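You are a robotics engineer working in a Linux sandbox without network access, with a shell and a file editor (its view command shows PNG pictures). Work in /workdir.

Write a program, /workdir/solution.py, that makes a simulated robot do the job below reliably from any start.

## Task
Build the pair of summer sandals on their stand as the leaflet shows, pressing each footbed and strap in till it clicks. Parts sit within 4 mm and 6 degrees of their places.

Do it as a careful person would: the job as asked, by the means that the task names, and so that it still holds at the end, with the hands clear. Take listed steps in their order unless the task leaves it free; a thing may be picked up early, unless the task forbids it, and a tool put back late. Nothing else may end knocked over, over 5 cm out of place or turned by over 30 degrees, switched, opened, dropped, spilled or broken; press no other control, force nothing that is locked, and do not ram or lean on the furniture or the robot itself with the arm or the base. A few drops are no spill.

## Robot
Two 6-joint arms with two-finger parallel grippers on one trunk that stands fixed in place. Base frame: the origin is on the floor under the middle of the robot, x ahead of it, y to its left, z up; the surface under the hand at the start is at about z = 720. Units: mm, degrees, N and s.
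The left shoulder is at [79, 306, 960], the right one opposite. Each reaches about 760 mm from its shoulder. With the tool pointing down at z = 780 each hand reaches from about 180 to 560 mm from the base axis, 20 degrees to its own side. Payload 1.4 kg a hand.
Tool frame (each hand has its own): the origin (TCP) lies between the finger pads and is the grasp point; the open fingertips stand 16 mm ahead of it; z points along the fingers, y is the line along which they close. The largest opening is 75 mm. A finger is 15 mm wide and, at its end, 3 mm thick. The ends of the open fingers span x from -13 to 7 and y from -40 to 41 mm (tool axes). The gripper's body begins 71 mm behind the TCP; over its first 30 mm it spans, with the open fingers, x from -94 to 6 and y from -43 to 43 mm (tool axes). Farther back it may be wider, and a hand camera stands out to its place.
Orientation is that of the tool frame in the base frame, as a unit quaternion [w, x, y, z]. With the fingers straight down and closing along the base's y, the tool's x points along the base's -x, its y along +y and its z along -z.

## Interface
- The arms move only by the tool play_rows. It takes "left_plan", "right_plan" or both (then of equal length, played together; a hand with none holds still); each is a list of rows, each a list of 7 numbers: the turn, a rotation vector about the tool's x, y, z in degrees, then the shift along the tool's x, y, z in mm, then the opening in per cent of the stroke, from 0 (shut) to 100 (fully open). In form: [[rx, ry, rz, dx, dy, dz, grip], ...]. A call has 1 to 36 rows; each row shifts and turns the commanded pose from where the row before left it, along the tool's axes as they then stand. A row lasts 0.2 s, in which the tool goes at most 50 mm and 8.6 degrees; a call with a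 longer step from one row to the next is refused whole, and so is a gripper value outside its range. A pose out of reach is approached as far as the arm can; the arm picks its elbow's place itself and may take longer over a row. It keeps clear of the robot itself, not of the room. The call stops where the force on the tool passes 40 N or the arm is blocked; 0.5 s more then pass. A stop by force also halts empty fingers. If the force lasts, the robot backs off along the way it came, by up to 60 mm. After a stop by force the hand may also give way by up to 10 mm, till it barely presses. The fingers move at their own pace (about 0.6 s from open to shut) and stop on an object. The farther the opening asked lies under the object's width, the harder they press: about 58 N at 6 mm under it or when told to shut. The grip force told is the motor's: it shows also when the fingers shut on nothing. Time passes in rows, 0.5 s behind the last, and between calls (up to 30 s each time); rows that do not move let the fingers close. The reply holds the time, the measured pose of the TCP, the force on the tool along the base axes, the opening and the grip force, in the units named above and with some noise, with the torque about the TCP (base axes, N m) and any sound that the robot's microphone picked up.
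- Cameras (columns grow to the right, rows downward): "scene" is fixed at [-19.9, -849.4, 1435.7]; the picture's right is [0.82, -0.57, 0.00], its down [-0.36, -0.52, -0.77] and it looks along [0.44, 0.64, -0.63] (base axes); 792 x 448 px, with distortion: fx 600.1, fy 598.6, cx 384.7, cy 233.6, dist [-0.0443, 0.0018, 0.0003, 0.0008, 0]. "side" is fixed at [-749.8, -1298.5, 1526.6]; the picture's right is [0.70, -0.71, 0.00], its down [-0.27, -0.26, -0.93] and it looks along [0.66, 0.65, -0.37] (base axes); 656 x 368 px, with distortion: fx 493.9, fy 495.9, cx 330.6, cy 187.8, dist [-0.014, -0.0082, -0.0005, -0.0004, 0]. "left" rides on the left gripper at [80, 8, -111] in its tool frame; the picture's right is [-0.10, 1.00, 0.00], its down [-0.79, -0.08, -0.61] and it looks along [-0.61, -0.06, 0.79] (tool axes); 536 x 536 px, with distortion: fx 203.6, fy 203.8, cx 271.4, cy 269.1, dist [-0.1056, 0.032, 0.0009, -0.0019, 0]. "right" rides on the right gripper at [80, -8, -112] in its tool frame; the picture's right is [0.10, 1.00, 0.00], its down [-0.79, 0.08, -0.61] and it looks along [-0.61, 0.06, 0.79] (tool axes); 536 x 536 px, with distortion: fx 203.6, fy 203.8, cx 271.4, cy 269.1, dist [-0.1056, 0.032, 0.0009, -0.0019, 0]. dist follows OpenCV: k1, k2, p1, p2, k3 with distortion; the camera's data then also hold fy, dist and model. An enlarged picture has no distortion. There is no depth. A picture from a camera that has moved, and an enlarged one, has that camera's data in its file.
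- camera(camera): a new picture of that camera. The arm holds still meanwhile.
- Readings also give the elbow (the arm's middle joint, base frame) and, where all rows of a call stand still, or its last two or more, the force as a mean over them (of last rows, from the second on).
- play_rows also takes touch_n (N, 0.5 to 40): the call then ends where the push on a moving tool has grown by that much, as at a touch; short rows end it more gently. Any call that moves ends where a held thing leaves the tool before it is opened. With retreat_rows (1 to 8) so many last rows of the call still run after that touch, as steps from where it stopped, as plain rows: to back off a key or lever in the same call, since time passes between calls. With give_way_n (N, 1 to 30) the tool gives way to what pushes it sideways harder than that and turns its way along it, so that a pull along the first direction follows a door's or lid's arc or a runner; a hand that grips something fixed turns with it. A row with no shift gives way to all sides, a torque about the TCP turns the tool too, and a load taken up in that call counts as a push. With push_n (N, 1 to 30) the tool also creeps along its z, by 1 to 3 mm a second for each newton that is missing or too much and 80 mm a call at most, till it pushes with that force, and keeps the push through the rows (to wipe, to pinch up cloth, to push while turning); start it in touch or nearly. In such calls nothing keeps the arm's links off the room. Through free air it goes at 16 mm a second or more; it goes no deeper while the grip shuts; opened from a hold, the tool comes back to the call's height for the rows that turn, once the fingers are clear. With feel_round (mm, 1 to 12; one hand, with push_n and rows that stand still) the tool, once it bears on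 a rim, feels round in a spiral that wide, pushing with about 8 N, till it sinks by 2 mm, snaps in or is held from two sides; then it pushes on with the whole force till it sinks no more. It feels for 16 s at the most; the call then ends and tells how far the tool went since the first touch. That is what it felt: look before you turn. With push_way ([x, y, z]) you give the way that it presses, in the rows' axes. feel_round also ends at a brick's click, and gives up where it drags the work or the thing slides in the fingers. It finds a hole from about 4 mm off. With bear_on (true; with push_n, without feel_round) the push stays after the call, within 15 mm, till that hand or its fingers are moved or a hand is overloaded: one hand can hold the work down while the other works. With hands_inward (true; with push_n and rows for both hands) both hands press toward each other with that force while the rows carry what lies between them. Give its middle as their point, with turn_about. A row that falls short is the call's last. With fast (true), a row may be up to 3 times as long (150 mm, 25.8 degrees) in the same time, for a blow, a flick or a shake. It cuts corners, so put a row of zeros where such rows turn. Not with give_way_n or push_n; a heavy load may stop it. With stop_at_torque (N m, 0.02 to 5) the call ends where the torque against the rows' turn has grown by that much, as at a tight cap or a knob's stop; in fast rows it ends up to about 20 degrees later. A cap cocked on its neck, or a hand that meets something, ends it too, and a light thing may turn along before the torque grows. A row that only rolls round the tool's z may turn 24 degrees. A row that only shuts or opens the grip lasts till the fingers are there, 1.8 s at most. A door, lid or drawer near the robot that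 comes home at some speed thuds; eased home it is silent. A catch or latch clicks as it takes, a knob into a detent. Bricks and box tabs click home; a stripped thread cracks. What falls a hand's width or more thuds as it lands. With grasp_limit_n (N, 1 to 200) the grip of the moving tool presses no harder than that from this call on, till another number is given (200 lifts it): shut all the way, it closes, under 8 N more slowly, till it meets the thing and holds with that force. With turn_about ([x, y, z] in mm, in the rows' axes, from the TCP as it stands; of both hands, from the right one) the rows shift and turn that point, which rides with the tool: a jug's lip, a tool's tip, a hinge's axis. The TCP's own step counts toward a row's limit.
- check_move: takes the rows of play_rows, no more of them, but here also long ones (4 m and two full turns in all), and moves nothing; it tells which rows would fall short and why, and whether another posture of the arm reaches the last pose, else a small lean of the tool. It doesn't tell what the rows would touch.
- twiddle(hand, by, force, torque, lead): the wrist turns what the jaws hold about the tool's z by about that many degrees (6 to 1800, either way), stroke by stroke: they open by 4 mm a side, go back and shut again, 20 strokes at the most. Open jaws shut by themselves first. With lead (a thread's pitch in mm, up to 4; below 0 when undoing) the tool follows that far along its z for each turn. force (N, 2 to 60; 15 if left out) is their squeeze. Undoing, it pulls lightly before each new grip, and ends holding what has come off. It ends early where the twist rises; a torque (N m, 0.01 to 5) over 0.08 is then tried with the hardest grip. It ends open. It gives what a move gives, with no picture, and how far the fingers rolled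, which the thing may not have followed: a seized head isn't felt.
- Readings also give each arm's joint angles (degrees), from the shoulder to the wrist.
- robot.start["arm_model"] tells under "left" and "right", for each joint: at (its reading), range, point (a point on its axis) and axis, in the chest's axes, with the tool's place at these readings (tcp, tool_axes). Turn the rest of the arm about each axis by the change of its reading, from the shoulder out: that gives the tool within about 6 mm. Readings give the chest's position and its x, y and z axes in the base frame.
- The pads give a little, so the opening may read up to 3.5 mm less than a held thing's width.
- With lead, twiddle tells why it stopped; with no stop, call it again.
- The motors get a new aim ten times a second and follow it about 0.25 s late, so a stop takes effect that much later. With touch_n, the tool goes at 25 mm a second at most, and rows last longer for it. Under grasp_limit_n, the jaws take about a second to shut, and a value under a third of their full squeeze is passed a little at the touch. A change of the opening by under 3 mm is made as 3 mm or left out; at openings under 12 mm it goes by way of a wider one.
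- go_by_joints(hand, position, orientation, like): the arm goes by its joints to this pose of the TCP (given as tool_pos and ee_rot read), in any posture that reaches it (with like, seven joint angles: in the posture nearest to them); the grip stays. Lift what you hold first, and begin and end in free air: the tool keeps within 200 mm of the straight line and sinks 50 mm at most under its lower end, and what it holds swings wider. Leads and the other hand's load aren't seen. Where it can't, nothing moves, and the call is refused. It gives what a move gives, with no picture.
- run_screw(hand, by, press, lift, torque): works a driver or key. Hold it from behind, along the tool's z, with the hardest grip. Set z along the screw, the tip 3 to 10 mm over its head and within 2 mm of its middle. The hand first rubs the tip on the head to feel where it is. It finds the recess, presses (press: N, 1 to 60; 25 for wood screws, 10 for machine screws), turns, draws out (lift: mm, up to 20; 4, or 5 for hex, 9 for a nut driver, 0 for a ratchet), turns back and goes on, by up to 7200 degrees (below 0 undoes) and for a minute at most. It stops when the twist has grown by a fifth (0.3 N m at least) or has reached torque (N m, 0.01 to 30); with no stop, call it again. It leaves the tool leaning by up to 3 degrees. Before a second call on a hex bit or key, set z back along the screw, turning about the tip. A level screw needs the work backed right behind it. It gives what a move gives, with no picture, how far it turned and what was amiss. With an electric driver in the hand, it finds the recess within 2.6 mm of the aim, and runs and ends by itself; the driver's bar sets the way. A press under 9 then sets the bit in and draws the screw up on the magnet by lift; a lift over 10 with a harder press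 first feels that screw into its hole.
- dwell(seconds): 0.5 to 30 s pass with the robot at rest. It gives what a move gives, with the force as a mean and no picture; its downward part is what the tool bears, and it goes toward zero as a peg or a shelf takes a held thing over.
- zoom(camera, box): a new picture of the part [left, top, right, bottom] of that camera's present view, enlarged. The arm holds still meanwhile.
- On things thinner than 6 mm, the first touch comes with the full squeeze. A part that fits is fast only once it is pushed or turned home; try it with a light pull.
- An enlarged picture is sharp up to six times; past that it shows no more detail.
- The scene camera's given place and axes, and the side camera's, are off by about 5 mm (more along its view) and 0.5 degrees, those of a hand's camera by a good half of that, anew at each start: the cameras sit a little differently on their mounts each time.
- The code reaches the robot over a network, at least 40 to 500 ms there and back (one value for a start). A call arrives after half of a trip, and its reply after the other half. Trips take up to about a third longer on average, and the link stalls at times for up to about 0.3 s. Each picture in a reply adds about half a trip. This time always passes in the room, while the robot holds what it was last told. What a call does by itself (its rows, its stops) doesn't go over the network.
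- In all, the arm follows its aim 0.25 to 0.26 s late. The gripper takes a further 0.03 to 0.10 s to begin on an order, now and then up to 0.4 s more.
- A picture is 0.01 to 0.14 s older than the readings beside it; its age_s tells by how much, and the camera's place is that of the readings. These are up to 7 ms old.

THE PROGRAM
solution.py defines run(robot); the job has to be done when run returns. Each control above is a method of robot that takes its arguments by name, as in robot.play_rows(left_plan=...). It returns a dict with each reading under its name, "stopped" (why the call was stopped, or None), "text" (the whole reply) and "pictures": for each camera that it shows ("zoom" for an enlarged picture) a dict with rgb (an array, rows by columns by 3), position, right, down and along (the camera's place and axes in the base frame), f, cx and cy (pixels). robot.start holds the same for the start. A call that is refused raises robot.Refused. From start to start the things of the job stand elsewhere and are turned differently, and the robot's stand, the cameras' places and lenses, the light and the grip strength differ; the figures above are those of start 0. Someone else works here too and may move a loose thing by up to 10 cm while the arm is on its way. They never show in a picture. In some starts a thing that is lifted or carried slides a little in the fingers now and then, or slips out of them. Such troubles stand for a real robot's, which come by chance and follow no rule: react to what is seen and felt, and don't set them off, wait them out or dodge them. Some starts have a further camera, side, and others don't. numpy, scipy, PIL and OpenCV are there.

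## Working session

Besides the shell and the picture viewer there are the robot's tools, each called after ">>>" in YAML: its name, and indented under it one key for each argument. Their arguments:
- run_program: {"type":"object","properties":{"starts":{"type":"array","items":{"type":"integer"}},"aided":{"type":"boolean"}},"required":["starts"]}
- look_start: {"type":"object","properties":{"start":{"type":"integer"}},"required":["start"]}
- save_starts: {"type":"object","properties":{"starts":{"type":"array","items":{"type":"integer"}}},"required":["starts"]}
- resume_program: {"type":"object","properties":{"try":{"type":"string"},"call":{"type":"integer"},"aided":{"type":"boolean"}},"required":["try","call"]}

Start 0 reads:
t: 0.0
left_tool_pos: [299.4, 395.7, 969.3]
left_ee_rot: [-0.003, 0.0, 1.0, 0.005]
left_ft_force: [0.1, -0.3, 0.0]
left_moment: [-0.01, -0.02, 0.01]
left_opening: 75.0
left_grasp_force: 0.0
left_joint angles: [-18.3, 6.1, 0.0, 100.6, 73.5, 90.7, -18.3]
left_elbow: [106.0, 315.2, 1222.1]
right_tool_pos: [310.8, -242.6, 972.4]
right_ee_rot: [-0.002, 0.001, 1.0, 0.001]
right_ft_force: [-0.2, -0.8, 0.4]
right_moment: [0.03, 0.0, 0.01]
right_opening: 75.0
right_grasp_force: 0.0
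right_joint angles: [10.9, 6.4, 0.0, 99.6, 74.2, 89.8, 11.0]
right_elbow: [108.2, -291.1, 1222.0]
chest position: [-0.1, 0.1, 960.0]
chest axes: [[1.0, -0.0002, 0.0], [0.0002, 1.0, 0.0], [0.0, 0.0, 1.0]]
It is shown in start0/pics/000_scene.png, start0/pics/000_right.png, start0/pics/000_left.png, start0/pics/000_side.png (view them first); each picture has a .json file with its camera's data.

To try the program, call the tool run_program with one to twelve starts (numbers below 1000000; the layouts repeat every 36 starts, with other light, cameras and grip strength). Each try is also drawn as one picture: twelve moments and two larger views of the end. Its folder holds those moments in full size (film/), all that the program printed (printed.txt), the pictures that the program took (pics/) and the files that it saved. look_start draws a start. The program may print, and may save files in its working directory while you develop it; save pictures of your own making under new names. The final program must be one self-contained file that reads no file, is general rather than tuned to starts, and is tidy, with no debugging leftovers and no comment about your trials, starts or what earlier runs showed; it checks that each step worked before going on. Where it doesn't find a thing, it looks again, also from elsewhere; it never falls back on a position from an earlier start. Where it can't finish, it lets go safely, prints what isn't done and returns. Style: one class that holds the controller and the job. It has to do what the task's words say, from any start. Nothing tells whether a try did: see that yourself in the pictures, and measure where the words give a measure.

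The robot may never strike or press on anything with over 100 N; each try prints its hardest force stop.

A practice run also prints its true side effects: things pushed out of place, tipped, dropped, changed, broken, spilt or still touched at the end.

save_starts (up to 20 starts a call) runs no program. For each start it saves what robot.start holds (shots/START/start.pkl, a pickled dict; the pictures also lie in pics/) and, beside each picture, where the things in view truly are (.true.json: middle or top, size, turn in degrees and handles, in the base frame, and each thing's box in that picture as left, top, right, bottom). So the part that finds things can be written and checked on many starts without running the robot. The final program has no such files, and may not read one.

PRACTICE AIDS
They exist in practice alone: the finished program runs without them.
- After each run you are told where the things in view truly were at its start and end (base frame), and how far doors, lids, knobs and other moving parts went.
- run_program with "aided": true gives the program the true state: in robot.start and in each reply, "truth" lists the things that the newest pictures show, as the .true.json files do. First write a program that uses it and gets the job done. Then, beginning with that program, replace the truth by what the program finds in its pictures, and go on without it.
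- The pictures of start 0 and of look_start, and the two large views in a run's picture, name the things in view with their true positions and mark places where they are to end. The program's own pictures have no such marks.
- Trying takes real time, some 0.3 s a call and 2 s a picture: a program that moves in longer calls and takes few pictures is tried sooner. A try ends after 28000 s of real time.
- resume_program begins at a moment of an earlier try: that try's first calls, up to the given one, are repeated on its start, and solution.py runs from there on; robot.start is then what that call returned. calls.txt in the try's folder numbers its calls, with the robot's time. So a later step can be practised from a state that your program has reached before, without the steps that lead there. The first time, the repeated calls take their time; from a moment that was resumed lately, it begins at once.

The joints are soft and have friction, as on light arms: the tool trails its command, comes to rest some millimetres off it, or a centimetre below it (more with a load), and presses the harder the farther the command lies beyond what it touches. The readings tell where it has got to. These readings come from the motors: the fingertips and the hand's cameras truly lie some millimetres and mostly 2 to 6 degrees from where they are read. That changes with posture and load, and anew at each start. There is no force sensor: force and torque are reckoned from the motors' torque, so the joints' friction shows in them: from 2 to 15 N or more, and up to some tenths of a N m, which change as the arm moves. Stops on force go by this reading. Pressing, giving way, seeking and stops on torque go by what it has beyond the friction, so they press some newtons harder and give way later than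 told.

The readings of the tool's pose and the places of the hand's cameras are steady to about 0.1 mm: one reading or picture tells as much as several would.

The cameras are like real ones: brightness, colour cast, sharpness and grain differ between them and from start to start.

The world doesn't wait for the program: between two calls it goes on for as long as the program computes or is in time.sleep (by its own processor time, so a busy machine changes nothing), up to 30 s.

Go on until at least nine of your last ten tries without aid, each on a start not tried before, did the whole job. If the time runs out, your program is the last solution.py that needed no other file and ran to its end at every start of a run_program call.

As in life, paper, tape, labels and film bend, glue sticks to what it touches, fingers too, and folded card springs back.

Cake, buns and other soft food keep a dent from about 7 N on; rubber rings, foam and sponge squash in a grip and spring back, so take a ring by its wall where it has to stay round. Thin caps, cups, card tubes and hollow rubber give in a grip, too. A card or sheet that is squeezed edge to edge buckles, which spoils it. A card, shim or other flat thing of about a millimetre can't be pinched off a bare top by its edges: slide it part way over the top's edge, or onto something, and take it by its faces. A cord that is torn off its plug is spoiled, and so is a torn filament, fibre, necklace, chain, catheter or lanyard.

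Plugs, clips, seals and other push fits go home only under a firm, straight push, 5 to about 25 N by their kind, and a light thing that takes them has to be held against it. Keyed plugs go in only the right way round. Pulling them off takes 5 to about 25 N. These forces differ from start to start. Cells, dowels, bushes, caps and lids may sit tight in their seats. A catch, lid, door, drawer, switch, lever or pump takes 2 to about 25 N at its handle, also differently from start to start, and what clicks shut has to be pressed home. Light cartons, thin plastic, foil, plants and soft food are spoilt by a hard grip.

```bash
cd /workdir; ls -laR . | head -50; cat start0/pics/*.json; nproc; free -g; python3 -c "import cv2, scipy, numpy; print(cv2.__version__, scipy.__version__, numpy.__version__)"; pip list 2>/dev/null
```

```text
.:
total 16
drwxr-xr-x  4 agent agent 4096 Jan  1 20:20 .
drwxr-xr-x 22 root  root  4096 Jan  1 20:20 ..
drwxr-xr-x  2 agent agent 4096 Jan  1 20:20 pics
drwxr-xr-x  3 agent agent 4096 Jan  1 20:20 start0

./pics:
total 8
drwxr-xr-x 2 agent agent 4096 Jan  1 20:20 .
drwxr-xr-x 4 agent agent 4096 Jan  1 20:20 ..

./start0:
total 12
drwxr-xr-x 3 agent agent 4096 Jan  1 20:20 .
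drwxr-xr-x 4 agent agent 4096 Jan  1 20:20 ..
drwxr-xr-x 2 agent agent 4096 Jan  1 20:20 pics

./start0/pics:
total 1700
drwxr-xr-x 2 agent agent   4096 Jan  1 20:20 .
drwxr-xr-x 3 agent agent   4096 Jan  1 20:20 ..
-rw-r--r-- 1 agent agent    275 Jan  1  1970 000_left.json
-rw-r--r-- 1 agent agent 383500 Jan  1  1970 000_left.png
-rw-r--r-- 1 agent agent    274 Jan  1  1970 000_right.json
-rw-r--r-- 1 agent agent 376465 Jan  1  1970 000_right.png
-rw-r--r-- 1 agent agent    275 Jan  1  1970 000_scene.json
-rw-r--r-- 1 agent agent 579124 Jan  1  1970 000_scene.png
-rw-r--r-- 1 agent agent    279 Jan  1  1970 000_side.json
-rw-r--r-- 1 agent agent 371798 Jan  1  1970 000_side.png
{"position": [221.1, 402.5, 1079.7], "right": [0.0978, 0.9952, 0.0091], "down": [0.7913, -0.0833, 0.6057], "along": [0.6035, -0.0521, -0.7956], "f": 203.6, "cx": 271.4, "cy": 269.1, "fy": 203.8, "dist": [-0.1056, 0.032, 0.0009, -0.0019, 0], "model": "radial", "age_s": 0.037}{"position": [231.3, -249.8, 1083.5], "right": [-0.0953, 0.9954, 0.0024], "down": [0.7894, 0.0741, 0.6094], "along": [0.6064, 0.0599, -0.7928], "f": 203.6, "cx": 271.4, "cy": 269.1, "fy": 203.8, "dist": [-0.1056, 0.032, 0.0009, -0.0019, 0], "model": "radial", "age_s": 0.04}{"position": [-19.9, -849.4, 1435.7], "right": [0.8229, -0.5682, 0.0], "down": [-0.3591, -0.5202, -0.7749], "along": [0.4403, 0.6377, -0.6321], "f": 600.1, "cx": 384.7, "cy": 233.6, "fy": 598.6, "dist": [-0.0443, 0.0018, 0.0003, 0.0008, 0], "model": "radial", "age_s": 0.018}{"position": [-749.8, -1298.5, 1526.6], "right": [0.7004, -0.7138, 0.0], "down": [-0.2653, -0.2603, -0.9284], "along": [0.6626, 0.6502, -0.3717], "f": 493.9, "cx": 330.6, "cy": 187.8, "fy": 495.9, "dist": [-0.014, -0.0082, -0.0005, -0.0004, 0], "model": "radial", "age_s": 0.034}2
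               total        used        free      shared  buff/cache   available
Mem:               3           0           3           0           0           3
Swap:              0           0           0
4.12.0 1.16.1 2.3.5
```

View /workdir/start0/pics/000_scene.png

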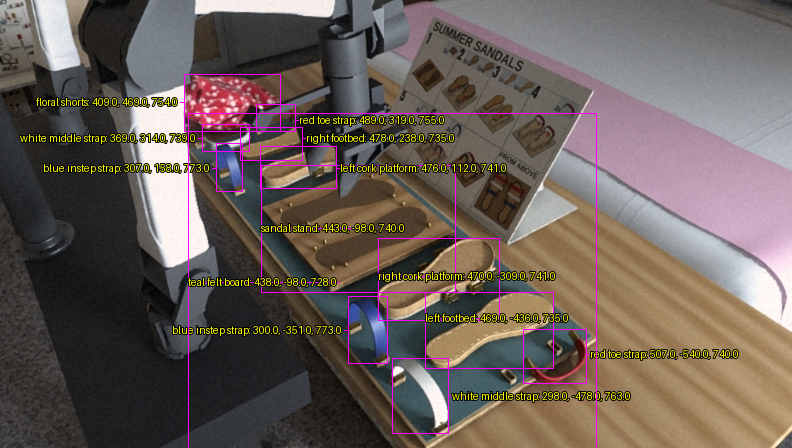

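View /workdir/start0/pics/000_right.png

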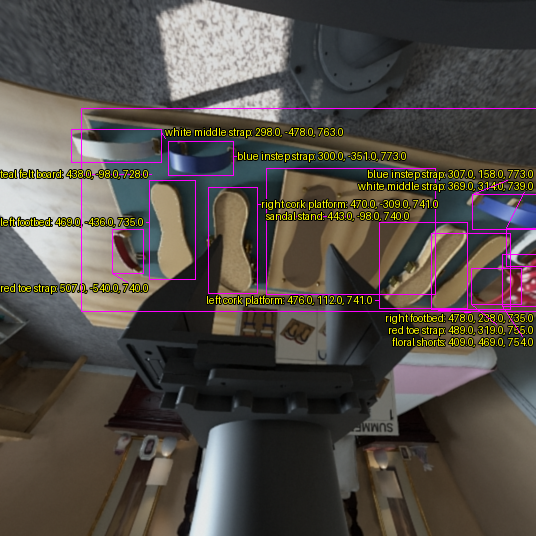

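View /workdir/start0/pics/000_left.png

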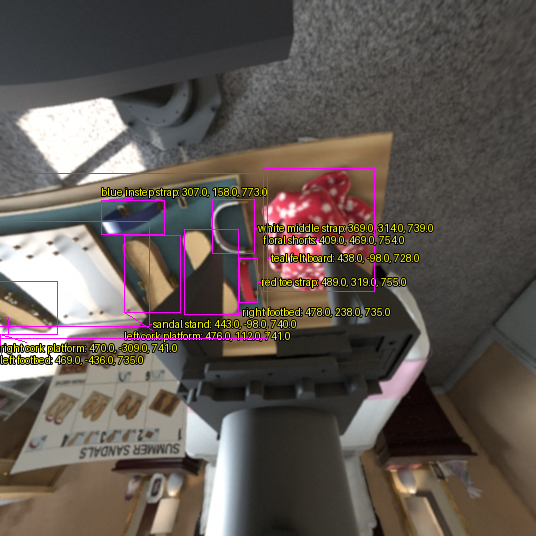

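View /workdir/start0/pics/000_side.png

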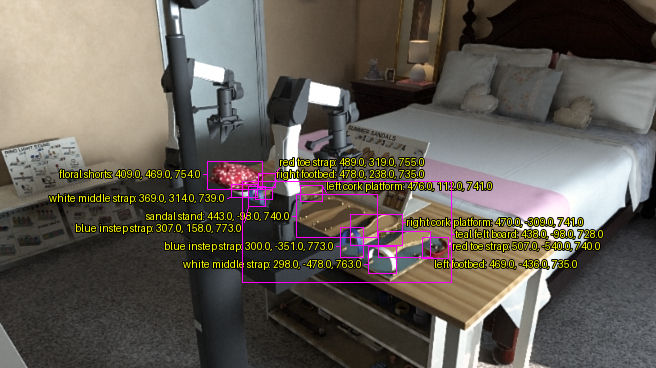

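>>> save_starts:
  starts: [0,1,2,3,4,5,6,7,8,9,10,11,12,13,14,15,16,17,18,19]

```text
shots/0: start.pkl, pics/000_scene.true.json, pics/000_right.true.json, pics/000_left.true.json, pics/000_side.true.json
shots/1: start.pkl, pics/000_scene.true.json, pics/000_right.true.json, pics/000_left.true.json, pics/000_side.true.json
shots/2: start.pkl, pics/000_scene.true.json, pics/000_right.true.json, pics/000_left.true.json, pics/000_side.true.json
shots/3: start.pkl, pics/000_scene.true.json, pics/000_right.true.json, pics/000_left.true.json, pics/000_side.true.json
shots/4: start.pkl, pics/000_scene.true.json, pics/000_right.true.json, pics/000_left.true.json, pics/000_side.true.json
shots/5: start.pkl, pics/000_scene.true.json, pics/000_right.true.json, pics/000_left.true.json, pics/000_side.true.json
shots/6: start.pkl, pics/000_scene.true.json, pics/000_right.true.json, pics/000_left.true.json, pics/000_side.true.json
shots/7: start.pkl, pics/000_scene.true.json, pics/000_right.true.json, pics/000_left.true.json, pics/000_side.true.json
shots/8: start.pkl, pics/000_scene.true.json, pics/000_right.true.json, pics/000_left.true.json, pics/000_side.true.json
shots/9: start.pkl, pics/000_scene.true.json, pics/000_right.true.json, pics/000_left.true.json, pics/000_side.true.json
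shots/10: start.pkl, pics/000_scene.true.json, pics/000_right.true.json, pics/000_left.true.json, pics/000_side.true.json
shots/11: start.pkl, pics/000_scene.true.json, pics/000_right.true.json, pics/000_left.true.json, pics/000_side.true.json
shots/12: start.pkl, pics/000_scene.true.json, pics/000_right.true.json, pics/000_left.true.json, pics/000_side.true.json
shots/13: start.pkl, pics/000_scene.true.json, pics/000_right.true.json, pics/000_left.true.json, pics/000_side.true.json
shots/14: start.pkl, pics/000_scene.true.json, pics/000_right.true.json, pics/000_left.true.json, pics/000_side.true.json
shots/15: start.pkl, pics/000_scene.true.json, pics/000_right.true.json, pics/000_left.true.json, pics/000_side.true.json
shots/16: start.pkl, pics/000_scene.true.json, pics/000_right.true.json, pics/000_left.true.json, pics/000_side.true.json
shots/17: start.pkl, pics/000_scene.true.json, pics/000_right.true.json, pics/000_left.true.json, pics/000_side.true.json
shots/18: start.pkl, pics/000_scene.true.json, pics/000_right.true.json, pics/000_left.true.json, pics/000_side.true.json
shots/19: start.pkl, pics/000_scene.true.json, pics/000_right.true.json, pics/000_left.true.json, pics/000_side.true.json
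```

>>> look_start:
  start: 1

```text
t: 0.0
left_tool_pos: [291.3, 415.5, 988.3]
left_ee_rot: [0.0, -0.001, 1.0, 0.005]
left_ft_force: [0.3, -0.4, -0.1]
left_moment: [-0.01, 0.01, 0.0]
left_opening: 74.9
left_grasp_force: 0.1
left_joint angles: [-22.5, 5.5, 0.0, 96.9, 77.4, 90.5, -22.4]
left_elbow: [102.1, 316.8, 1223.2]
right_tool_pos: [357.3, -292.7, 947.9]
right_ee_rot: [-0.002, 0.001, 1.0, 0.002]
right_ft_force: [0.7, 0.4, 0.9]
right_moment: [0.01, -0.01, -0.01]
right_opening: 74.9
right_grasp_force: 0.0
right_joint angles: [1.1, 15.7, 0.0, 94.0, 70.5, 89.8, 1.2]
right_elbow: [151.0, -297.8, 1214.0]
chest position: [-0.1, -0.1, 959.9]
chest axes: [[1.0, -0.0002, 0.0], [0.0002, 1.0, 0.0], [0.0, 0.0, 1.0]]
pictures: runs/002_start1/pics/000_scene.png, runs/002_start1/pics/000_right.png, runs/002_start1/pics/000_left.png, runs/002_start1/pics/000_side.png
```

```bash
cd /workdir; ls shots/*/pics | head -60; python3 -c "
import json
d=json.load(open('shots/0/pics/000_scene.true.json'))
print(json.dumps(d,indent=0)[:6000].replace('\n',' '))
import pickle
s=pickle.load(open('shots/0/start.pkl','rb'))
for k,v in s.items():
    if k!='pictures': print(k, v)
print({k:{kk:(vv if kk!='rgb' else vv.shape) for kk,vv in v.items()} for k,v in s['pictures'].items()})
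"
```

```text
shots/0/pics:
000_left.json
000_left.png
000_left.true.json
000_right.json
000_right.png
000_right.true.json
000_scene.json
000_scene.png
000_scene.true.json
000_side.json
000_side.png
000_side.true.json

shots/1/pics:
000_left.json
000_left.png
000_left.true.json
000_right.json
000_right.png
000_right.true.json
000_scene.json
000_scene.png
000_scene.true.json
000_side.json
000_side.png
000_side.true.json

shots/10/pics:
000_left.json
000_left.png
000_left.true.json
000_right.json
000_right.png
000_right.true.json
000_scene.json
000_scene.png
000_scene.true.json
000_side.json
000_side.png
000_side.true.json

shots/11/pics:
000_left.json
000_left.png
000_left.true.json
000_right.json
000_right.png
000_right.true.json
000_scene.json
000_scene.png
000_scene.true.json
000_side.json
000_side.png
000_side.true.json

shots/12/pics:
000_left.json
000_left.png
000_left.true.json
{ "time_s": 0.0, "things": [ { "name": "sandal stand", "centre": [ 443.0, -98.0, 740.0 ], "size": [ 262.0, 262.0, 23.0 ], "yaw": -91.0, "tilt": 0, "foot_top_z": [ 729.0, 752.0 ], "box": [ 261, 165, 455, 292 ] }, { "name": "left cork platform", "centre": [ 476.0, 112.0, 741.0 ], "size": [ 111.0, 235.0, 24.0 ], "yaw": -91.0, "tilt": 0, "foot_top_z": [ 729.0, 753.0 ], "box": [ 260, 146, 336, 188 ] }, { "name": "right cork platform", "centre": [ 470.0, -309.0, 741.0 ], "size": [ 111.0, 235.0, 24.0 ], "yaw": -91.0, "tilt": 0, "foot_top_z": [ 729.0, 753.0 ], "box": [ 378, 238, 499, 320 ] }, { "name": "left footbed", "centre": [ 469.0, -436.0, 735.0 ], "size": [ 80.0, 227.0, 12.0 ], "yaw": -91.0, "tilt": 0, "foot_top_z": [ 729.0, 741.0 ], "box": [ 425, 292, 553, 368 ] }, { "name": "red toe strap", "centre": [ 507.0, -540.0, 740.0 ], "size": [ 96.0, 20.0, 52.0 ], "yaw": -1.0, "tilt": 114, "foot_top_z":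 [ 720.0, 759.0 ], "box": [ 523, 329, 586, 383 ] }, { "name": "white middle strap", "centre": [ 369.0, 314.0, 739.0 ], "size": [ 100.0, 20.0, 68.0 ], "yaw": -6.0, "tilt": 90, "foot_top_z": [ 729.0, 749.0 ], "box": [ 202, 124, 249, 151 ] }, { "name": "blue instep strap", "centre": [ 300.0, -351.0, 773.0 ], "size": [ 79.0, 20.0, 88.0 ], "yaw": -91.0, "tilt": 0, "foot_top_z": [ 729.0, 817.0 ], "box": [ 348, 296, 387, 363 ] }, { "name": "right footbed", "centre": [ 478.0, 238.0, 735.0 ], "size": [ 80.0, 227.0, 12.0 ], "yaw": -91.0, "tilt": 0, "foot_top_z": [ 729.0, 741.0 ], "box": [ 240, 127, 302, 160 ] }, { "name": "red toe strap", "centre": [ 489.0, 319.0, 755.0 ], "size": [ 96.0, 20.0, 52.0 ], "yaw": -1.0, "tilt": 0, "foot_top_z": [ 729.0, 780.0 ], "box": [ 256, 104, 295, 131 ] }, { "name": "white middle strap", "centre": [ 298.0, -478.0, 763.0 ], "size": [ 100.0, 20.0, 68.0 ], "yaw": -91.0, "tilt": 0, "foot_top_z": [ 729.0, 797.0 ], "box": [ 392, 358, 448, 433 ] }, { "name": "blue instep strap", "centre": [ 307.0, 158.0, 773.0 ], "size": [ 79.0, 20.0, 88.0 ], "yaw": -91.0, "tilt": 0, "foot_top_z": [ 729.0, 817.0 ], "box": [ 216, 143, 242, 191 ] }, { "name": "floral shorts", "centre": [ 409.0, 469.0, 754.0 ], "corners": [ [ 558.0, 431.0, 722.0 ], [ 533.0, 550.0, 723.0 ], [ 304.0, 524.0, 721.0 ], [ 335.0, 376.0, 754.0 ] ], "top_z": 835.0, "own_corners": [ [ 399.0, 423.0, 721.0 ], [ 528.0, 432.0, 721.0 ], [ 528.0, 536.0, 725.0 ], [ 379.0, 562.0, 722.0 ] ], "lies_open": 0.18, "neck": [ 485.0, 489.0, 721.0 ], "box": [ 184, 74, 280, 131 ] }, { "name": "teal felt board", "centre": [ 438.0, -98.0, 728.0 ], "size": [ 880.0, 330.0, 17.0 ], "yaw": -91.0, "tilt": 0, "foot_top_z": [ 720.0, 737.0 ], "box": [ 188, 113, 596, 449 ] } ] }
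stopped None
text t: 0.0
left_tool_pos: [299.4, 395.7, 969.3]
left_ee_rot: [-0.003, 0.0, 1.0, 0.005]
left_ft_force: [0.1, -0.3, 0.0]
left_moment: [-0.01, -0.02, 0.01]
left_opening: 75.0
left_grasp_force: 0.0
left_joint angles: [-18.3, 6.1, 0.0, 100.6, 73.5, 90.7, -18.3]
left_elbow: [106.0, 315.2, 1222.1]
right_tool_pos: [310.8, -242.6, 972.4]
right_ee_rot: [-0.002, 0.001, 1.0, 0.001]
right_ft_force: [-0.2, -0.8, 0.4]
right_moment: [0.03, 0.0, 0.01]
right_opening: 75.0
right_grasp_force: 0.0
right_joint angles: [10.9, 6.4, 0.0, 99.6, 74.2, 89.8, 11.0]
right_elbow: [108.2, -291.1, 1222.0]
chest position: [-0.1, 0.1, 960.0]
chest axes: [[1.0, -0.0002, 0.0], [0.0002, 1.0, 0.0], [0.0, 0.0, 1.0]]
t 0.0
left_tool_pos [299.4, 395.7, 969.3]
left_ee_rot [-0.003, 0.0, 1.0, 0.005]
left_ft_force [0.1, -0.3, 0.0]
left_moment [-0.01, -0.02, 0.01]
left_opening 75.0
left_grasp_force 0.0
left_joint angles [-18.3, 6.1, 0.0, 100.6, 73.5, 90.7, -18.3]
left_elbow [106.0, 315.2, 1222.1]
right_tool_pos [310.8, -242.6, 972.4]
right_ee_rot [-0.002, 0.001, 1.0, 0.001]
right_ft_force [-0.2, -0.8, 0.4]
right_moment [0.03, 0.0, 0.01]
right_opening 75.0
right_grasp_force 0.0
right_joint angles [10.9, 6.4, 0.0, 99.6, 74.2, 89.8, 11.0]
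right_elbow [108.2, -291.1, 1222.0]
chest position [-0.1, 0.1, 960.0]
chest axes [[1.0, -0.0002, 0.0], [0.0002, 1.0, 0.0], [0.0, 0.0, 1.0]]
arm_model {'left': {'at': [-18.28, 6.13, 0.0, 100.64, 73.45, 90.66, -18.28], 'range': [[-148.0, 173.0], [-88.0, 118.0], [0.0, 0.0], [2.0, 175.0], [-88.0, 88.0], [2.0, 178.0], [-118.0, 118.0]], 'point': [[60.0, 300.0, -40.9], [79.0, 306.3, 0.0], [79.0, 306.3, 0.0], [105.7, 315.1, 262.5], [344.9, 394.1, 249.3], [382.2, 406.4, 175.1], [344.4, 394.4, 140.0]], 'axis': [[0.0, 0.0, -1.0], [-0.3137, 0.9495, 0.0], [0.0, 0.0, 0.0], [-0.3137, 0.9495, 0.0], [-0.3137, 0.9495, 0.0], [0.9495, 0.3137, -0.0038], [0.0072, -0.0098, 0.9999]], 'slides': [False, False, False, False, False, False, False], 'tcp': [299.4, 395.7, 9.3], 'tool_axes': [[-1.0, -0.0001, 0.0072], [0.0, 1.0, 0.0098], [-0.0072, 0.0098, -0.9999]]}, 'right': {'at': [10.95, 6.37, 0.0, 99.6, 74.23, 89.83, 11.04], 'range': [[-148.0, 173.0], [-88.0, 118.0], [0.0, 0.0], [2.0, 175.0], [-88.0, 88.0], [2.0, 178.0], [-118.0, 118.0]], 'point': [[60.0, -300.0, -40.9], [79.6, -296.2, 0.0], [79.6, -296.2, 0.0], [108.4, -290.6, 262.4], [355.8, -242.8, 252.7], [394.4, -235.3, 178.5], [355.5, -242.8, 143.4]], 'axis': [[0.0, 0.0, 1.0], [-0.1899, 0.9818, 0.0], [0.0, 0.0, 0.0], [-0.1899, 0.9818, 0.0], [-0.1899, 0.9818, 0.0], [-0.9818, -0.1899, 0.0034], [-0.0039, 0.0022, -1.0]], 'slides': [False, False, False, False, False, False, False], 'tcp': [311.0, -242.4, 12.5], 'tool_axes': [[-1.0, 0.0016, 0.0039], [0.0016, 1.0, 0.0022], [-0.0039, 0.0022, -1.0]]}}
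{'scene': {'position': array([ -19.9, -849.4, 1435.7]), 'right': array([ 0.8229, -0.5682,  0.    ]), 'down': array([-0.3591, -0.5202, -0.7749]), 'along': array([ 0.4403,  0.6377, -0.6321]), 'f': 600.1, 'cx': 384.7, 'cy': 233.6, 'fy': 598.6, 'dist': array([-0.0443,  0.0018,  0.0003,  0.0008,  0.    ]), 'model': 'radial', 'age_s': 0.018, 'rgb': (448, 792, 3)}, 'right': {'position': array([ 231.3, -249.8, 1083.5]), 'right': array([-0.0953,  0.9954,  0.0024]), 'down': array([0.7894, 0.0741, 0.6094]), 'along': array([ 0.6064,  0.0599, -0.7928]), 'f': 203.6, 'cx': 271.4, 'cy': 269.1, 'fy': 203.8, 'dist': array([-0.1056,  0.032 ,  0.0009, -0.0019,  0.    ]), 'model': 'radial', 'age_s': 0.04, 'rgb': (536, 536, 3)}, 'left': {'position': array([ 221.1,  402.5, 1079.7]), 'right': array([0.0978, 0.9952, 0.0091]), 'down': array([ 0.7913, -0.0833,  0.6057]), 'along': array([ 0.6035, -0.0521, -0.7956]), 'f': 203.6, 'cx': 271.4, 'cy': 269.1, 'fy': 203.8, 'dist': array([-0.1056,  0.032 ,  0.0009, -0.0019,  0.    ]), 'model': 'radial', 'age_s': 0.037, 'rgb': (536, 536, 3)}, 'side': {'position': array([ -749.8, -1298.5,  1526.6]), 'right': array([ 0.7004, -0.7138,  0.    ]), 'down': array([-0.2653, -0.2603, -0.9284]), 'along': array([ 0.6626,  0.6502, -0.3717]), 'f': 493.9, 'cx': 330.6, 'cy': 187.8, 'fy': 495.9, 'dist': array([-0.014 , -0.0082, -0.0005, -0.0004,  0.    ]), 'model': 'radial', 'age_s': 0.034, 'rgb': (368, 656, 3)}}
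```

View /workdir/runs/002_start1/pics/000_scene.png

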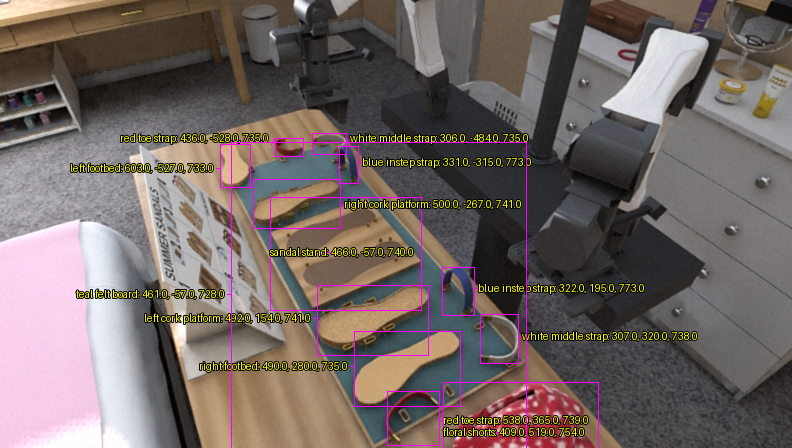

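>>> save_starts:
  starts: [20,21,22,23,24,25,26,27,28,29,30,31,32,33,34,35]

```text
shots/20: start.pkl, pics/000_scene.true.json, pics/000_right.true.json, pics/000_left.true.json, pics/000_side.true.json
shots/21: start.pkl, pics/000_scene.true.json, pics/000_right.true.json, pics/000_left.true.json, pics/000_side.true.json
shots/22: start.pkl, pics/000_scene.true.json, pics/000_right.true.json, pics/000_left.true.json, pics/000_side.true.json
shots/23: start.pkl, pics/000_scene.true.json, pics/000_right.true.json, pics/000_left.true.json, pics/000_side.true.json
shots/24: start.pkl, pics/000_scene.true.json, pics/000_right.true.json, pics/000_left.true.json, pics/000_side.true.json
shots/25: start.pkl, pics/000_scene.true.json, pics/000_right.true.json, pics/000_left.true.json, pics/000_side.true.json
shots/26: start.pkl, pics/000_scene.true.json, pics/000_right.true.json, pics/000_left.true.json, pics/000_side.true.json
shots/27: start.pkl, pics/000_scene.true.json, pics/000_right.true.json, pics/000_left.true.json, pics/000_side.true.json
shots/28: start.pkl, pics/000_scene.true.json, pics/000_right.true.json, pics/000_left.true.json, pics/000_side.true.json
shots/29: start.pkl, pics/000_scene.true.json, pics/000_right.true.json, pics/000_left.true.json, pics/000_side.true.json
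shots/30: start.pkl, pics/000_scene.true.json, pics/000_right.true.json, pics/000_left.true.json, pics/000_side.true.json
shots/31: start.pkl, pics/000_scene.true.json, pics/000_right.true.json, pics/000_left.true.json, pics/000_side.true.json
shots/32: start.pkl, pics/000_scene.true.json, pics/000_right.true.json, pics/000_left.true.json, pics/000_side.true.json
shots/33: start.pkl, pics/000_scene.true.json, pics/000_right.true.json, pics/000_left.true.json, pics/000_side.true.json
shots/34: start.pkl, pics/000_scene.true.json, pics/000_right.true.json, pics/000_left.true.json, pics/000_side.true.json
shots/35: start.pkl, pics/000_scene.true.json, pics/000_right.true.json, pics/000_left.true.json, pics/000_side.true.json
```

```bash
cd /workdir; python3 -c "
import json,glob
for s in range(20):
    th={}
    for f in sorted(glob.glob(f'shots/{s}/pics/*.true.json')):
        for t in json.load(open(f))['things']:
            th[(t['name'],tuple(t['centre']))]=t
    print('---',s,[f.split('_')[-1][:-10] for f in sorted(glob.glob(f'shots/{s}/pics/*.true.json'))])
    for k in sorted(th):
        t=th[k]
        print('  %-20s'%k[0],[int(x) for x in k[1]],t.get('size'),t.get('yaw'),t.get('tilt'),t.get('foot_top_z'))
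" | head -150
```

```text
--- 0 ['left', 'right', 'scene', 'side']
  blue instep strap    [300, -351, 773] [79.0, 20.0, 88.0] -91.0 0 [729.0, 817.0]
  blue instep strap    [307, 158, 773] [79.0, 20.0, 88.0] -91.0 0 [729.0, 817.0]
  floral shorts        [409, 469, 754] None None None None
  left cork platform   [476, 112, 741] [111.0, 235.0, 24.0] -91.0 0 [729.0, 753.0]
  left footbed         [469, -436, 735] [80.0, 227.0, 12.0] -91.0 0 [729.0, 741.0]
  red toe strap        [489, 319, 755] [96.0, 20.0, 52.0] -1.0 0 [729.0, 780.0]
  red toe strap        [507, -540, 740] [96.0, 20.0, 52.0] -1.0 114 [720.0, 759.0]
  right cork platform  [470, -309, 741] [111.0, 235.0, 24.0] -91.0 0 [729.0, 753.0]
  right footbed        [478, 238, 735] [80.0, 227.0, 12.0] -91.0 0 [729.0, 741.0]
  sandal stand         [443, -98, 740] [262.0, 262.0, 23.0] -91.0 0 [729.0, 752.0]
  teal felt board      [438, -98, 728] [880.0, 330.0, 17.0] -91.0 0 [720.0, 737.0]
  white middle strap   [298, -478, 763] [100.0, 20.0, 68.0] -91.0 0 [729.0, 797.0]
  white middle strap   [369, 314, 739] [100.0, 20.0, 68.0] -6.0 90 [729.0, 749.0]
--- 1 ['left', 'right', 'scene', 'side']
  blue instep strap    [322, 195, 773] [79.0, 20.0, 88.0] -89.0 0 [729.0, 817.0]
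  blue instep strap    [331, -315, 773] [79.0, 20.0, 88.0] -89.0 0 [729.0, 817.0]
  floral shorts        [409, 519, 754] None None None None
  left cork platform   [492, 154, 741] [111.0, 235.0, 24.0] -89.0 0 [729.0, 753.0]
  left footbed         [603, -527, 733] [80.0, 227.0, 12.0] -4.0 4 [720.0, 746.0]
  red toe strap        [436, -528, 735] [96.0, 20.0, 52.0] 104.0 86 [719.0, 752.0]
  red toe strap        [538, 365, 739] [96.0, 20.0, 52.0] 15.0 90 [729.0, 749.0]
  right cork platform  [500, -267, 741] [111.0, 235.0, 24.0] -89.0 0 [729.0, 753.0]
  right footbed        [490, 280, 735] [80.0, 227.0, 12.0] -89.0 0 [729.0, 741.0]
  sandal stand         [466, -57, 740] [262.0, 262.0, 23.0] -89.0 0 [729.0, 752.0]
  teal felt board      [461, -57, 728] [880.0, 330.0, 17.0] -89.0 0 [720.0, 737.0]
  white middle strap   [306, -484, 735] [100.0, 20.0, 68.0] -73.0 95 [718.0, 751.0]
  white middle strap   [307, 320, 738] [100.0, 20.0, 68.0] -131.0 89 [726.0, 750.0]
--- 2 ['left', 'right', 'scene', 'side']
  blue instep strap    [259, 171, 773] [79.0, 20.0, 88.0] -90.0 0 [729.0, 817.0]
  blue instep strap    [261, -339, 773] [79.0, 20.0, 88.0] -90.0 0 [729.0, 817.0]
  floral shorts        [359, 469, 754] None None None None
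  left cork platform   [429, 127, 741] [111.0, 235.0, 24.0] -90.0 0 [729.0, 753.0]
  left footbed         [431, -421, 735] [80.0, 227.0, 12.0] -90.0 0 [729.0, 741.0]
  red toe strap        [366, -504, 739] [96.0, 20.0, 52.0] -155.0 90 [729.0, 749.0]
  red toe strap        [438, 334, 755] [96.0, 20.0, 52.0] 0.0 0 [729.0, 780.0]
  right cork platform  [430, -294, 741] [111.0, 235.0, 24.0] -90.0 0 [729.0, 753.0]
  right footbed        [428, 253, 735] [80.0, 227.0, 12.0] -90.0 0 [729.0, 741.0]
  sandal stand         [400, -84, 740] [262.0, 262.0, 23.0] -90.0 0 [729.0, 752.0]
  teal felt board      [395, -84, 728] [880.0, 330.0, 17.0] -90.0 0 [720.0, 737.0]
  white middle strap   [258, 298, 763] [100.0, 20.0, 68.0] -90.0 0 [729.0, 797.0]
  white middle strap   [513, -606, 730] [100.0, 20.0, 68.0] 23.0 90 [720.0, 740.0]
--- 3 ['left', 'right', 'scene', 'side']
  blue instep strap    [370, -255, 773] [79.0, 20.0, 88.0] -90.0 0 [729.0, 817.0]
  blue instep strap    [370, 255, 773] [79.0, 20.0, 88.0] -90.0 0 [729.0, 817.0]
  floral shorts        [459, 569, 754] None None None None
  left cork platform   [540, 210, 741] [111.0, 235.0, 24.0] -90.0 0 [729.0, 753.0]
  left footbed         [540, -337, 735] [80.0, 227.0, 12.0] -90.0 0 [729.0, 741.0]
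  red toe strap        [595, -486, 733] [96.0, 20.0, 52.0] 50.0 96 [719.0, 748.0]
  red toe strap        [608, 409, 739] [96.0, 20.0, 52.0] -178.0 90 [729.0, 749.0]
  right cork platform  [540, -211, 741] [111.0, 235.0, 24.0] -90.0 0 [729.0, 753.0]
  right footbed        [540, 337, 735] [80.0, 227.0, 12.0] -90.0 0 [729.0, 741.0]
  sandal stand         [510, 0, 740] [262.0, 262.0, 23.0] -90.0 0 [729.0, 752.0]
  white middle strap   [344, 425, 735] [100.0, 20.0, 68.0] -143.0 97 [718.0, 751.0]
  white middle strap   [458, -441, 736] [100.0, 20.0, 68.0] 72.0 86 [719.0, 753.0]
--- 4 ['left', 'right', 'scene', 'side']
  blue instep strap    [266, -267, 773] [79.0, 20.0, 88.0] -90.0 0 [729.0, 817.0]
  blue instep strap    [266, 243, 773] [79.0, 20.0, 88.0] -90.0 0 [729.0, 817.0]
  leaflet              [702, 50, 853] [420.0, 193.0, 265.0] -93.0 0 [720.0, 985.0]
  left cork platform   [436, 199, 741] [111.0, 235.0, 24.0] -90.0 0 [729.0, 753.0]
  left footbed         [463, -416, 735] [80.0, 227.0, 12.0] -5.0 0 [729.0, 741.0]
  red toe strap        [337, -431, 739] [96.0, 20.0, 52.0] -16.0 90 [729.0, 749.0]
  red toe strap        [376, 414, 739] [96.0, 20.0, 52.0] -167.0 90 [729.0, 749.0]
  right cork platform  [436, -222, 741] [111.0, 235.0, 24.0] -90.0 0 [729.0, 753.0]
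  right footbed        [435, 325, 735] [80.0, 227.0, 12.0] -90.0 0 [729.0, 741.0]
  sandal stand         [406, -12, 740] [262.0, 262.0, 23.0] -90.0 0 [729.0, 752.0]
  teal felt board      [401, -12, 728] [880.0, 330.0, 17.0] -90.0 0 [720.0, 737.0]
  white middle strap   [242, 376, 735] [100.0, 20.0, 68.0] -178.0 81 [713.0, 757.0]
  white middle strap   [256, -476, 736] [100.0, 20.0, 68.0] -121.0 86 [719.0, 753.0]
--- 5 ['left', 'right', 'scene', 'side']
  blue instep strap    [311, -239, 773] [79.0, 20.0, 88.0] -90.0 0 [729.0, 817.0]
  blue instep strap    [311, 271, 773] [79.0, 20.0, 88.0] -90.0 0 [729.0, 817.0]
  left cork platform   [481, 227, 741] [111.0, 235.0, 24.0] -90.0 0 [729.0, 753.0]
  left footbed         [481, -321, 735] [80.0, 227.0, 12.0] -90.0 0 [729.0, 741.0]
  red toe strap        [260, 287, 732] [96.0, 20.0, 52.0] 90.0 70 [714.0, 751.0]
  red toe strap        [429, -409, 739] [96.0, 20.0, 52.0] -151.0 90 [729.0, 749.0]
  right cork platform  [481, -194, 741] [111.0, 235.0, 24.0] -90.0 0 [729.0, 753.0]
  right footbed        [480, 353, 735] [80.0, 227.0, 12.0] -90.0 0 [729.0, 741.0]
  sandal stand         [497, 23, 740] [262.0, 262.0, 23.0] 180.0 0 [729.0, 752.0]
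  teal felt board      [446, 16, 728] [880.0, 330.0, 17.0] -90.0 0 [720.0, 737.0]
  white middle strap   [304, -409, 735] [100.0, 20.0, 68.0] -12.0 94 [718.0, 752.0]
  white middle strap   [307, 368, 739] [100.0, 20.0, 68.0] 18.0 90 [729.0, 749.0]
--- 6 ['left', 'right', 'scene', 'side']
  blue instep strap    [326, 218, 773] [79.0, 20.0, 88.0] -90.0 0 [729.0, 817.0]
  blue instep strap    [328, -292, 773] [79.0, 20.0, 88.0] -90.0 0 [729.0, 817.0]
  floral shorts        [409, 519, 754] None None None None
  left cork platform   [497, 174, 741] [111.0, 235.0, 24.0] -90.0 0 [729.0, 753.0]
  left footbed         [574, -367, 735] [80.0, 227.0, 12.0] 86.0 0 [729.0, 741.0]
  red toe strap        [506, 382, 755] [96.0, 20.0, 52.0] 0.0 0 [729.0, 780.0]
  red toe strap        [563, -499, 733] [96.0, 20.0, 52.0] 15.0 97 [719.0, 748.0]
  right cork platform  [498, -247, 741] [111.0, 235.0, 24.0] -90.0 0 [729.0, 753.0]
  right footbed        [496, 301, 735] [80.0, 227.0, 12.0] -90.0 0 [729.0, 741.0]
  sandal stand         [467, -36, 740] [262.0, 262.0, 23.0] -90.0 0 [729.0, 752.0]
  white middle strap   [349, 367, 739] [100.0, 20.0, 68.0] -1.0 90 [729.0, 749.0]
  white middle strap   [461, -505, 734] [100.0, 20.0, 68.0] 177.0 79 [717.0, 750.0]
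--- 7 ['left', 'right', 'scene', 'side']
  blue instep strap    [358, -249, 773] [79.0, 20.0, 88.0] -91.0 0 [729.0, 817.0]
  blue instep strap    [371, 260, 773] [79.0, 20.0, 88.0] -91.0 0 [729.0, 817.0]
  floral shorts        [459, 569, 754] None None None None
  left cork platform   [540, 211, 741] [111.0, 235.0, 24.0] -91.0 0 [729.0, 753.0]
  left footbed         [526, -336, 735] [80.0, 227.0, 12.0] -91.0 0 [729.0, 741.0]
  red toe strap        [555, 419, 755] [96.0, 20.0, 52.0] -1.0 0 [729.0, 780.0]
  red toe strap        [563, -481, 735] [96.0, 20.0, 52.0] 101.0 91 [719.0, 751.0]
  right cork platform  [529, -209, 741] [111.0, 235.0, 24.0] -91.0 0 [729.0, 753.0]
  right footbed        [543, 338, 735] [80.0, 227.0, 12.0] -91.0 0 [729.0, 741.0]
  sandal stand         [504, 2, 740] [262.0, 262.0, 23.0] -91.0 0 [729.0, 752.0]
  white middle strap   [374, 387, 763] [100.0, 20.0, 68.0] -91.0 0 [729.0, 797.0]
  white middle strap   [449, -474, 735] [100.0, 20.0, 68.0] 134.0 86 [719.0, 751.0]
--- 8 ['left', 'right', 'scene', 'side']
  blue instep strap    [403, -303, 773] [79.0, 20.0, 88.0] -91.0 0 [729.0, 817.0]
  blue instep strap    [412, 207, 773] [79.0, 20.0, 88.0] -91.0 0 [729.0, 817.0]
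  floral shorts        [509, 519, 754] None None None None
  left cork platform   [581, 159, 741] [111.0, 235.0, 24.0] -91.0 0 [729.0, 753.0]
  left footbed         [576, -415, 735] [80.0, 227.0, 12.0] 88.0 0 [729.0, 741.0]
  red toe strap        [545, 359, 739] [96.0, 20.0, 52.0] -9.0 90 [729.0, 749.0]
  red toe strap        [626, -528, 733] [96.0, 20.0, 52.0] -25.0 96 [719.0, 747.0]
  right cork platform  [574, -262, 741] [111.0, 235.0, 24.0] -91.0 0 [729.0, 753.0]
  right footbed        [551, 271, 735] [80.0, 227.0, 12.0] -90.0 0 [729.0, 741.0]
  sandal stand         [548, -51, 740] [262.0, 262.0, 23.0] -91.0 0 [729.0, 752.0]
  teal felt board      [543, -50, 728] [880.0, 330.0, 17.0] -91.0 0 [720.0, 737.0]
  white middle strap   [378, 364, 733] [100.0, 20.0, 68.0] -121.0 94 [718.0, 747.0]
  white middle strap   [409, -514, 736] [100.0, 20.0, 68.0] 108.0 86 [719.0, 752.0]
--- 9 ['left', 'right', 'scene', 'side']
  blue instep strap    [209, 145, 773] [79.0, 20.0, 88.0] -90.0 0 [729.0, 817.0]
  blue instep strap    [212, -365, 773] [79.0, 20.0, 88.0] -90.0 0 [729.0, 817.0]
  leaflet              [660, -165, 853] [420.0, 193.0, 265.0] -92.0 0 [720.0, 985.0]
  left cork platform   [379, 102, 741] [111.0, 235.0, 24.0] -90.0 0 [729.0, 753.0]
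  left footbed         [383, -446, 735] [80.0, 227.0, 12.0] -90.0 0 [729.0, 741.0]
  red toe strap        [208, -504, 737] [96.0, 20.0, 52.0] -11.0 80 [719.0, 755.0]
  red toe strap        [277, 330, 738] [96.0, 20.0, 52.0] -165.0 106 [717.0, 760.0]
  right cork platform  [382, -319, 741] [111.0, 235.0, 24.0] -90.0 0 [729.0, 753.0]
  right footbed        [379, 228, 735] [80.0, 227.0, 12.0] -90.0 0 [729.0, 741.0]
  sandal stand         [351, -109, 740] [262.0, 262.0, 23.0] -90.0 0 [729.0, 752.0]
  teal felt board      [346, -109, 728] [880.0, 330.0, 17.0] -90.0 0 [720.0, 737.0]
  white middle strap   [208, 272, 763] [100.0, 20.0, 68.0] -90.0 0 [729.0, 797.0]
  white middle strap   [413, -603, 733] [100.0, 20.0, 68.0] 48.0 94 [719.0, 747.0]
--- 10 ['left', 'right', 'scene', 'side']
  blue instep strap    [354, -270, 773] [79.0, 20.0, 88.0] -90.0 0 [729.0, 817.0]
  blue instep strap    [355, 240, 773] [79.0, 20.0, 88.0] -90.0 0 [729.0, 817.0]
  floral shorts        [459, 569, 754] None None None None
  left cork platform   [525, 195, 741] [111.0, 235.0, 24.0] -90.0 0 [729.0, 753.0]
  left footbed         [524, -352, 735] [80.0, 227.0, 12.0] -90.0 0 [729.0, 741.0]
  red toe strap        [535, 403, 755] [96.0, 20.0, 52.0] 0.0 0 [729.0, 780.0]
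  red toe strap        [621, -447, 736] [96.0, 20.0, 52.0] -117.0 78 [717.0, 756.0]
  right cork platform  [524, -226, 741] [111.0, 235.0, 24.0] -90.0 0 [729.0, 753.0]
  right footbed        [592, 328, 735] [80.0, 227.0, 12.0] 87.0 0 [729.0, 741.0]
  sandal stand         [495, -15, 740] [262.0, 262.0, 23.0] -90.0 0 [729.0, 752.0]
  teal felt board      [490, -15, 728] [880.0, 330.0, 17.0] -90.0 0 [720.0, 737.0]
  white middle strap   [355, -439, 739] [100.0, 20.0, 68.0] 167.0 90 [729.0, 749.0]
  white middle strap   [421, 412, 739] [100.0, 20.0, 68.0] -7.0 90 [729.0, 749.0]Exception ignored on flushing sys.stdout:
BrokenPipeError: [Errno 32] Broken pipe
```

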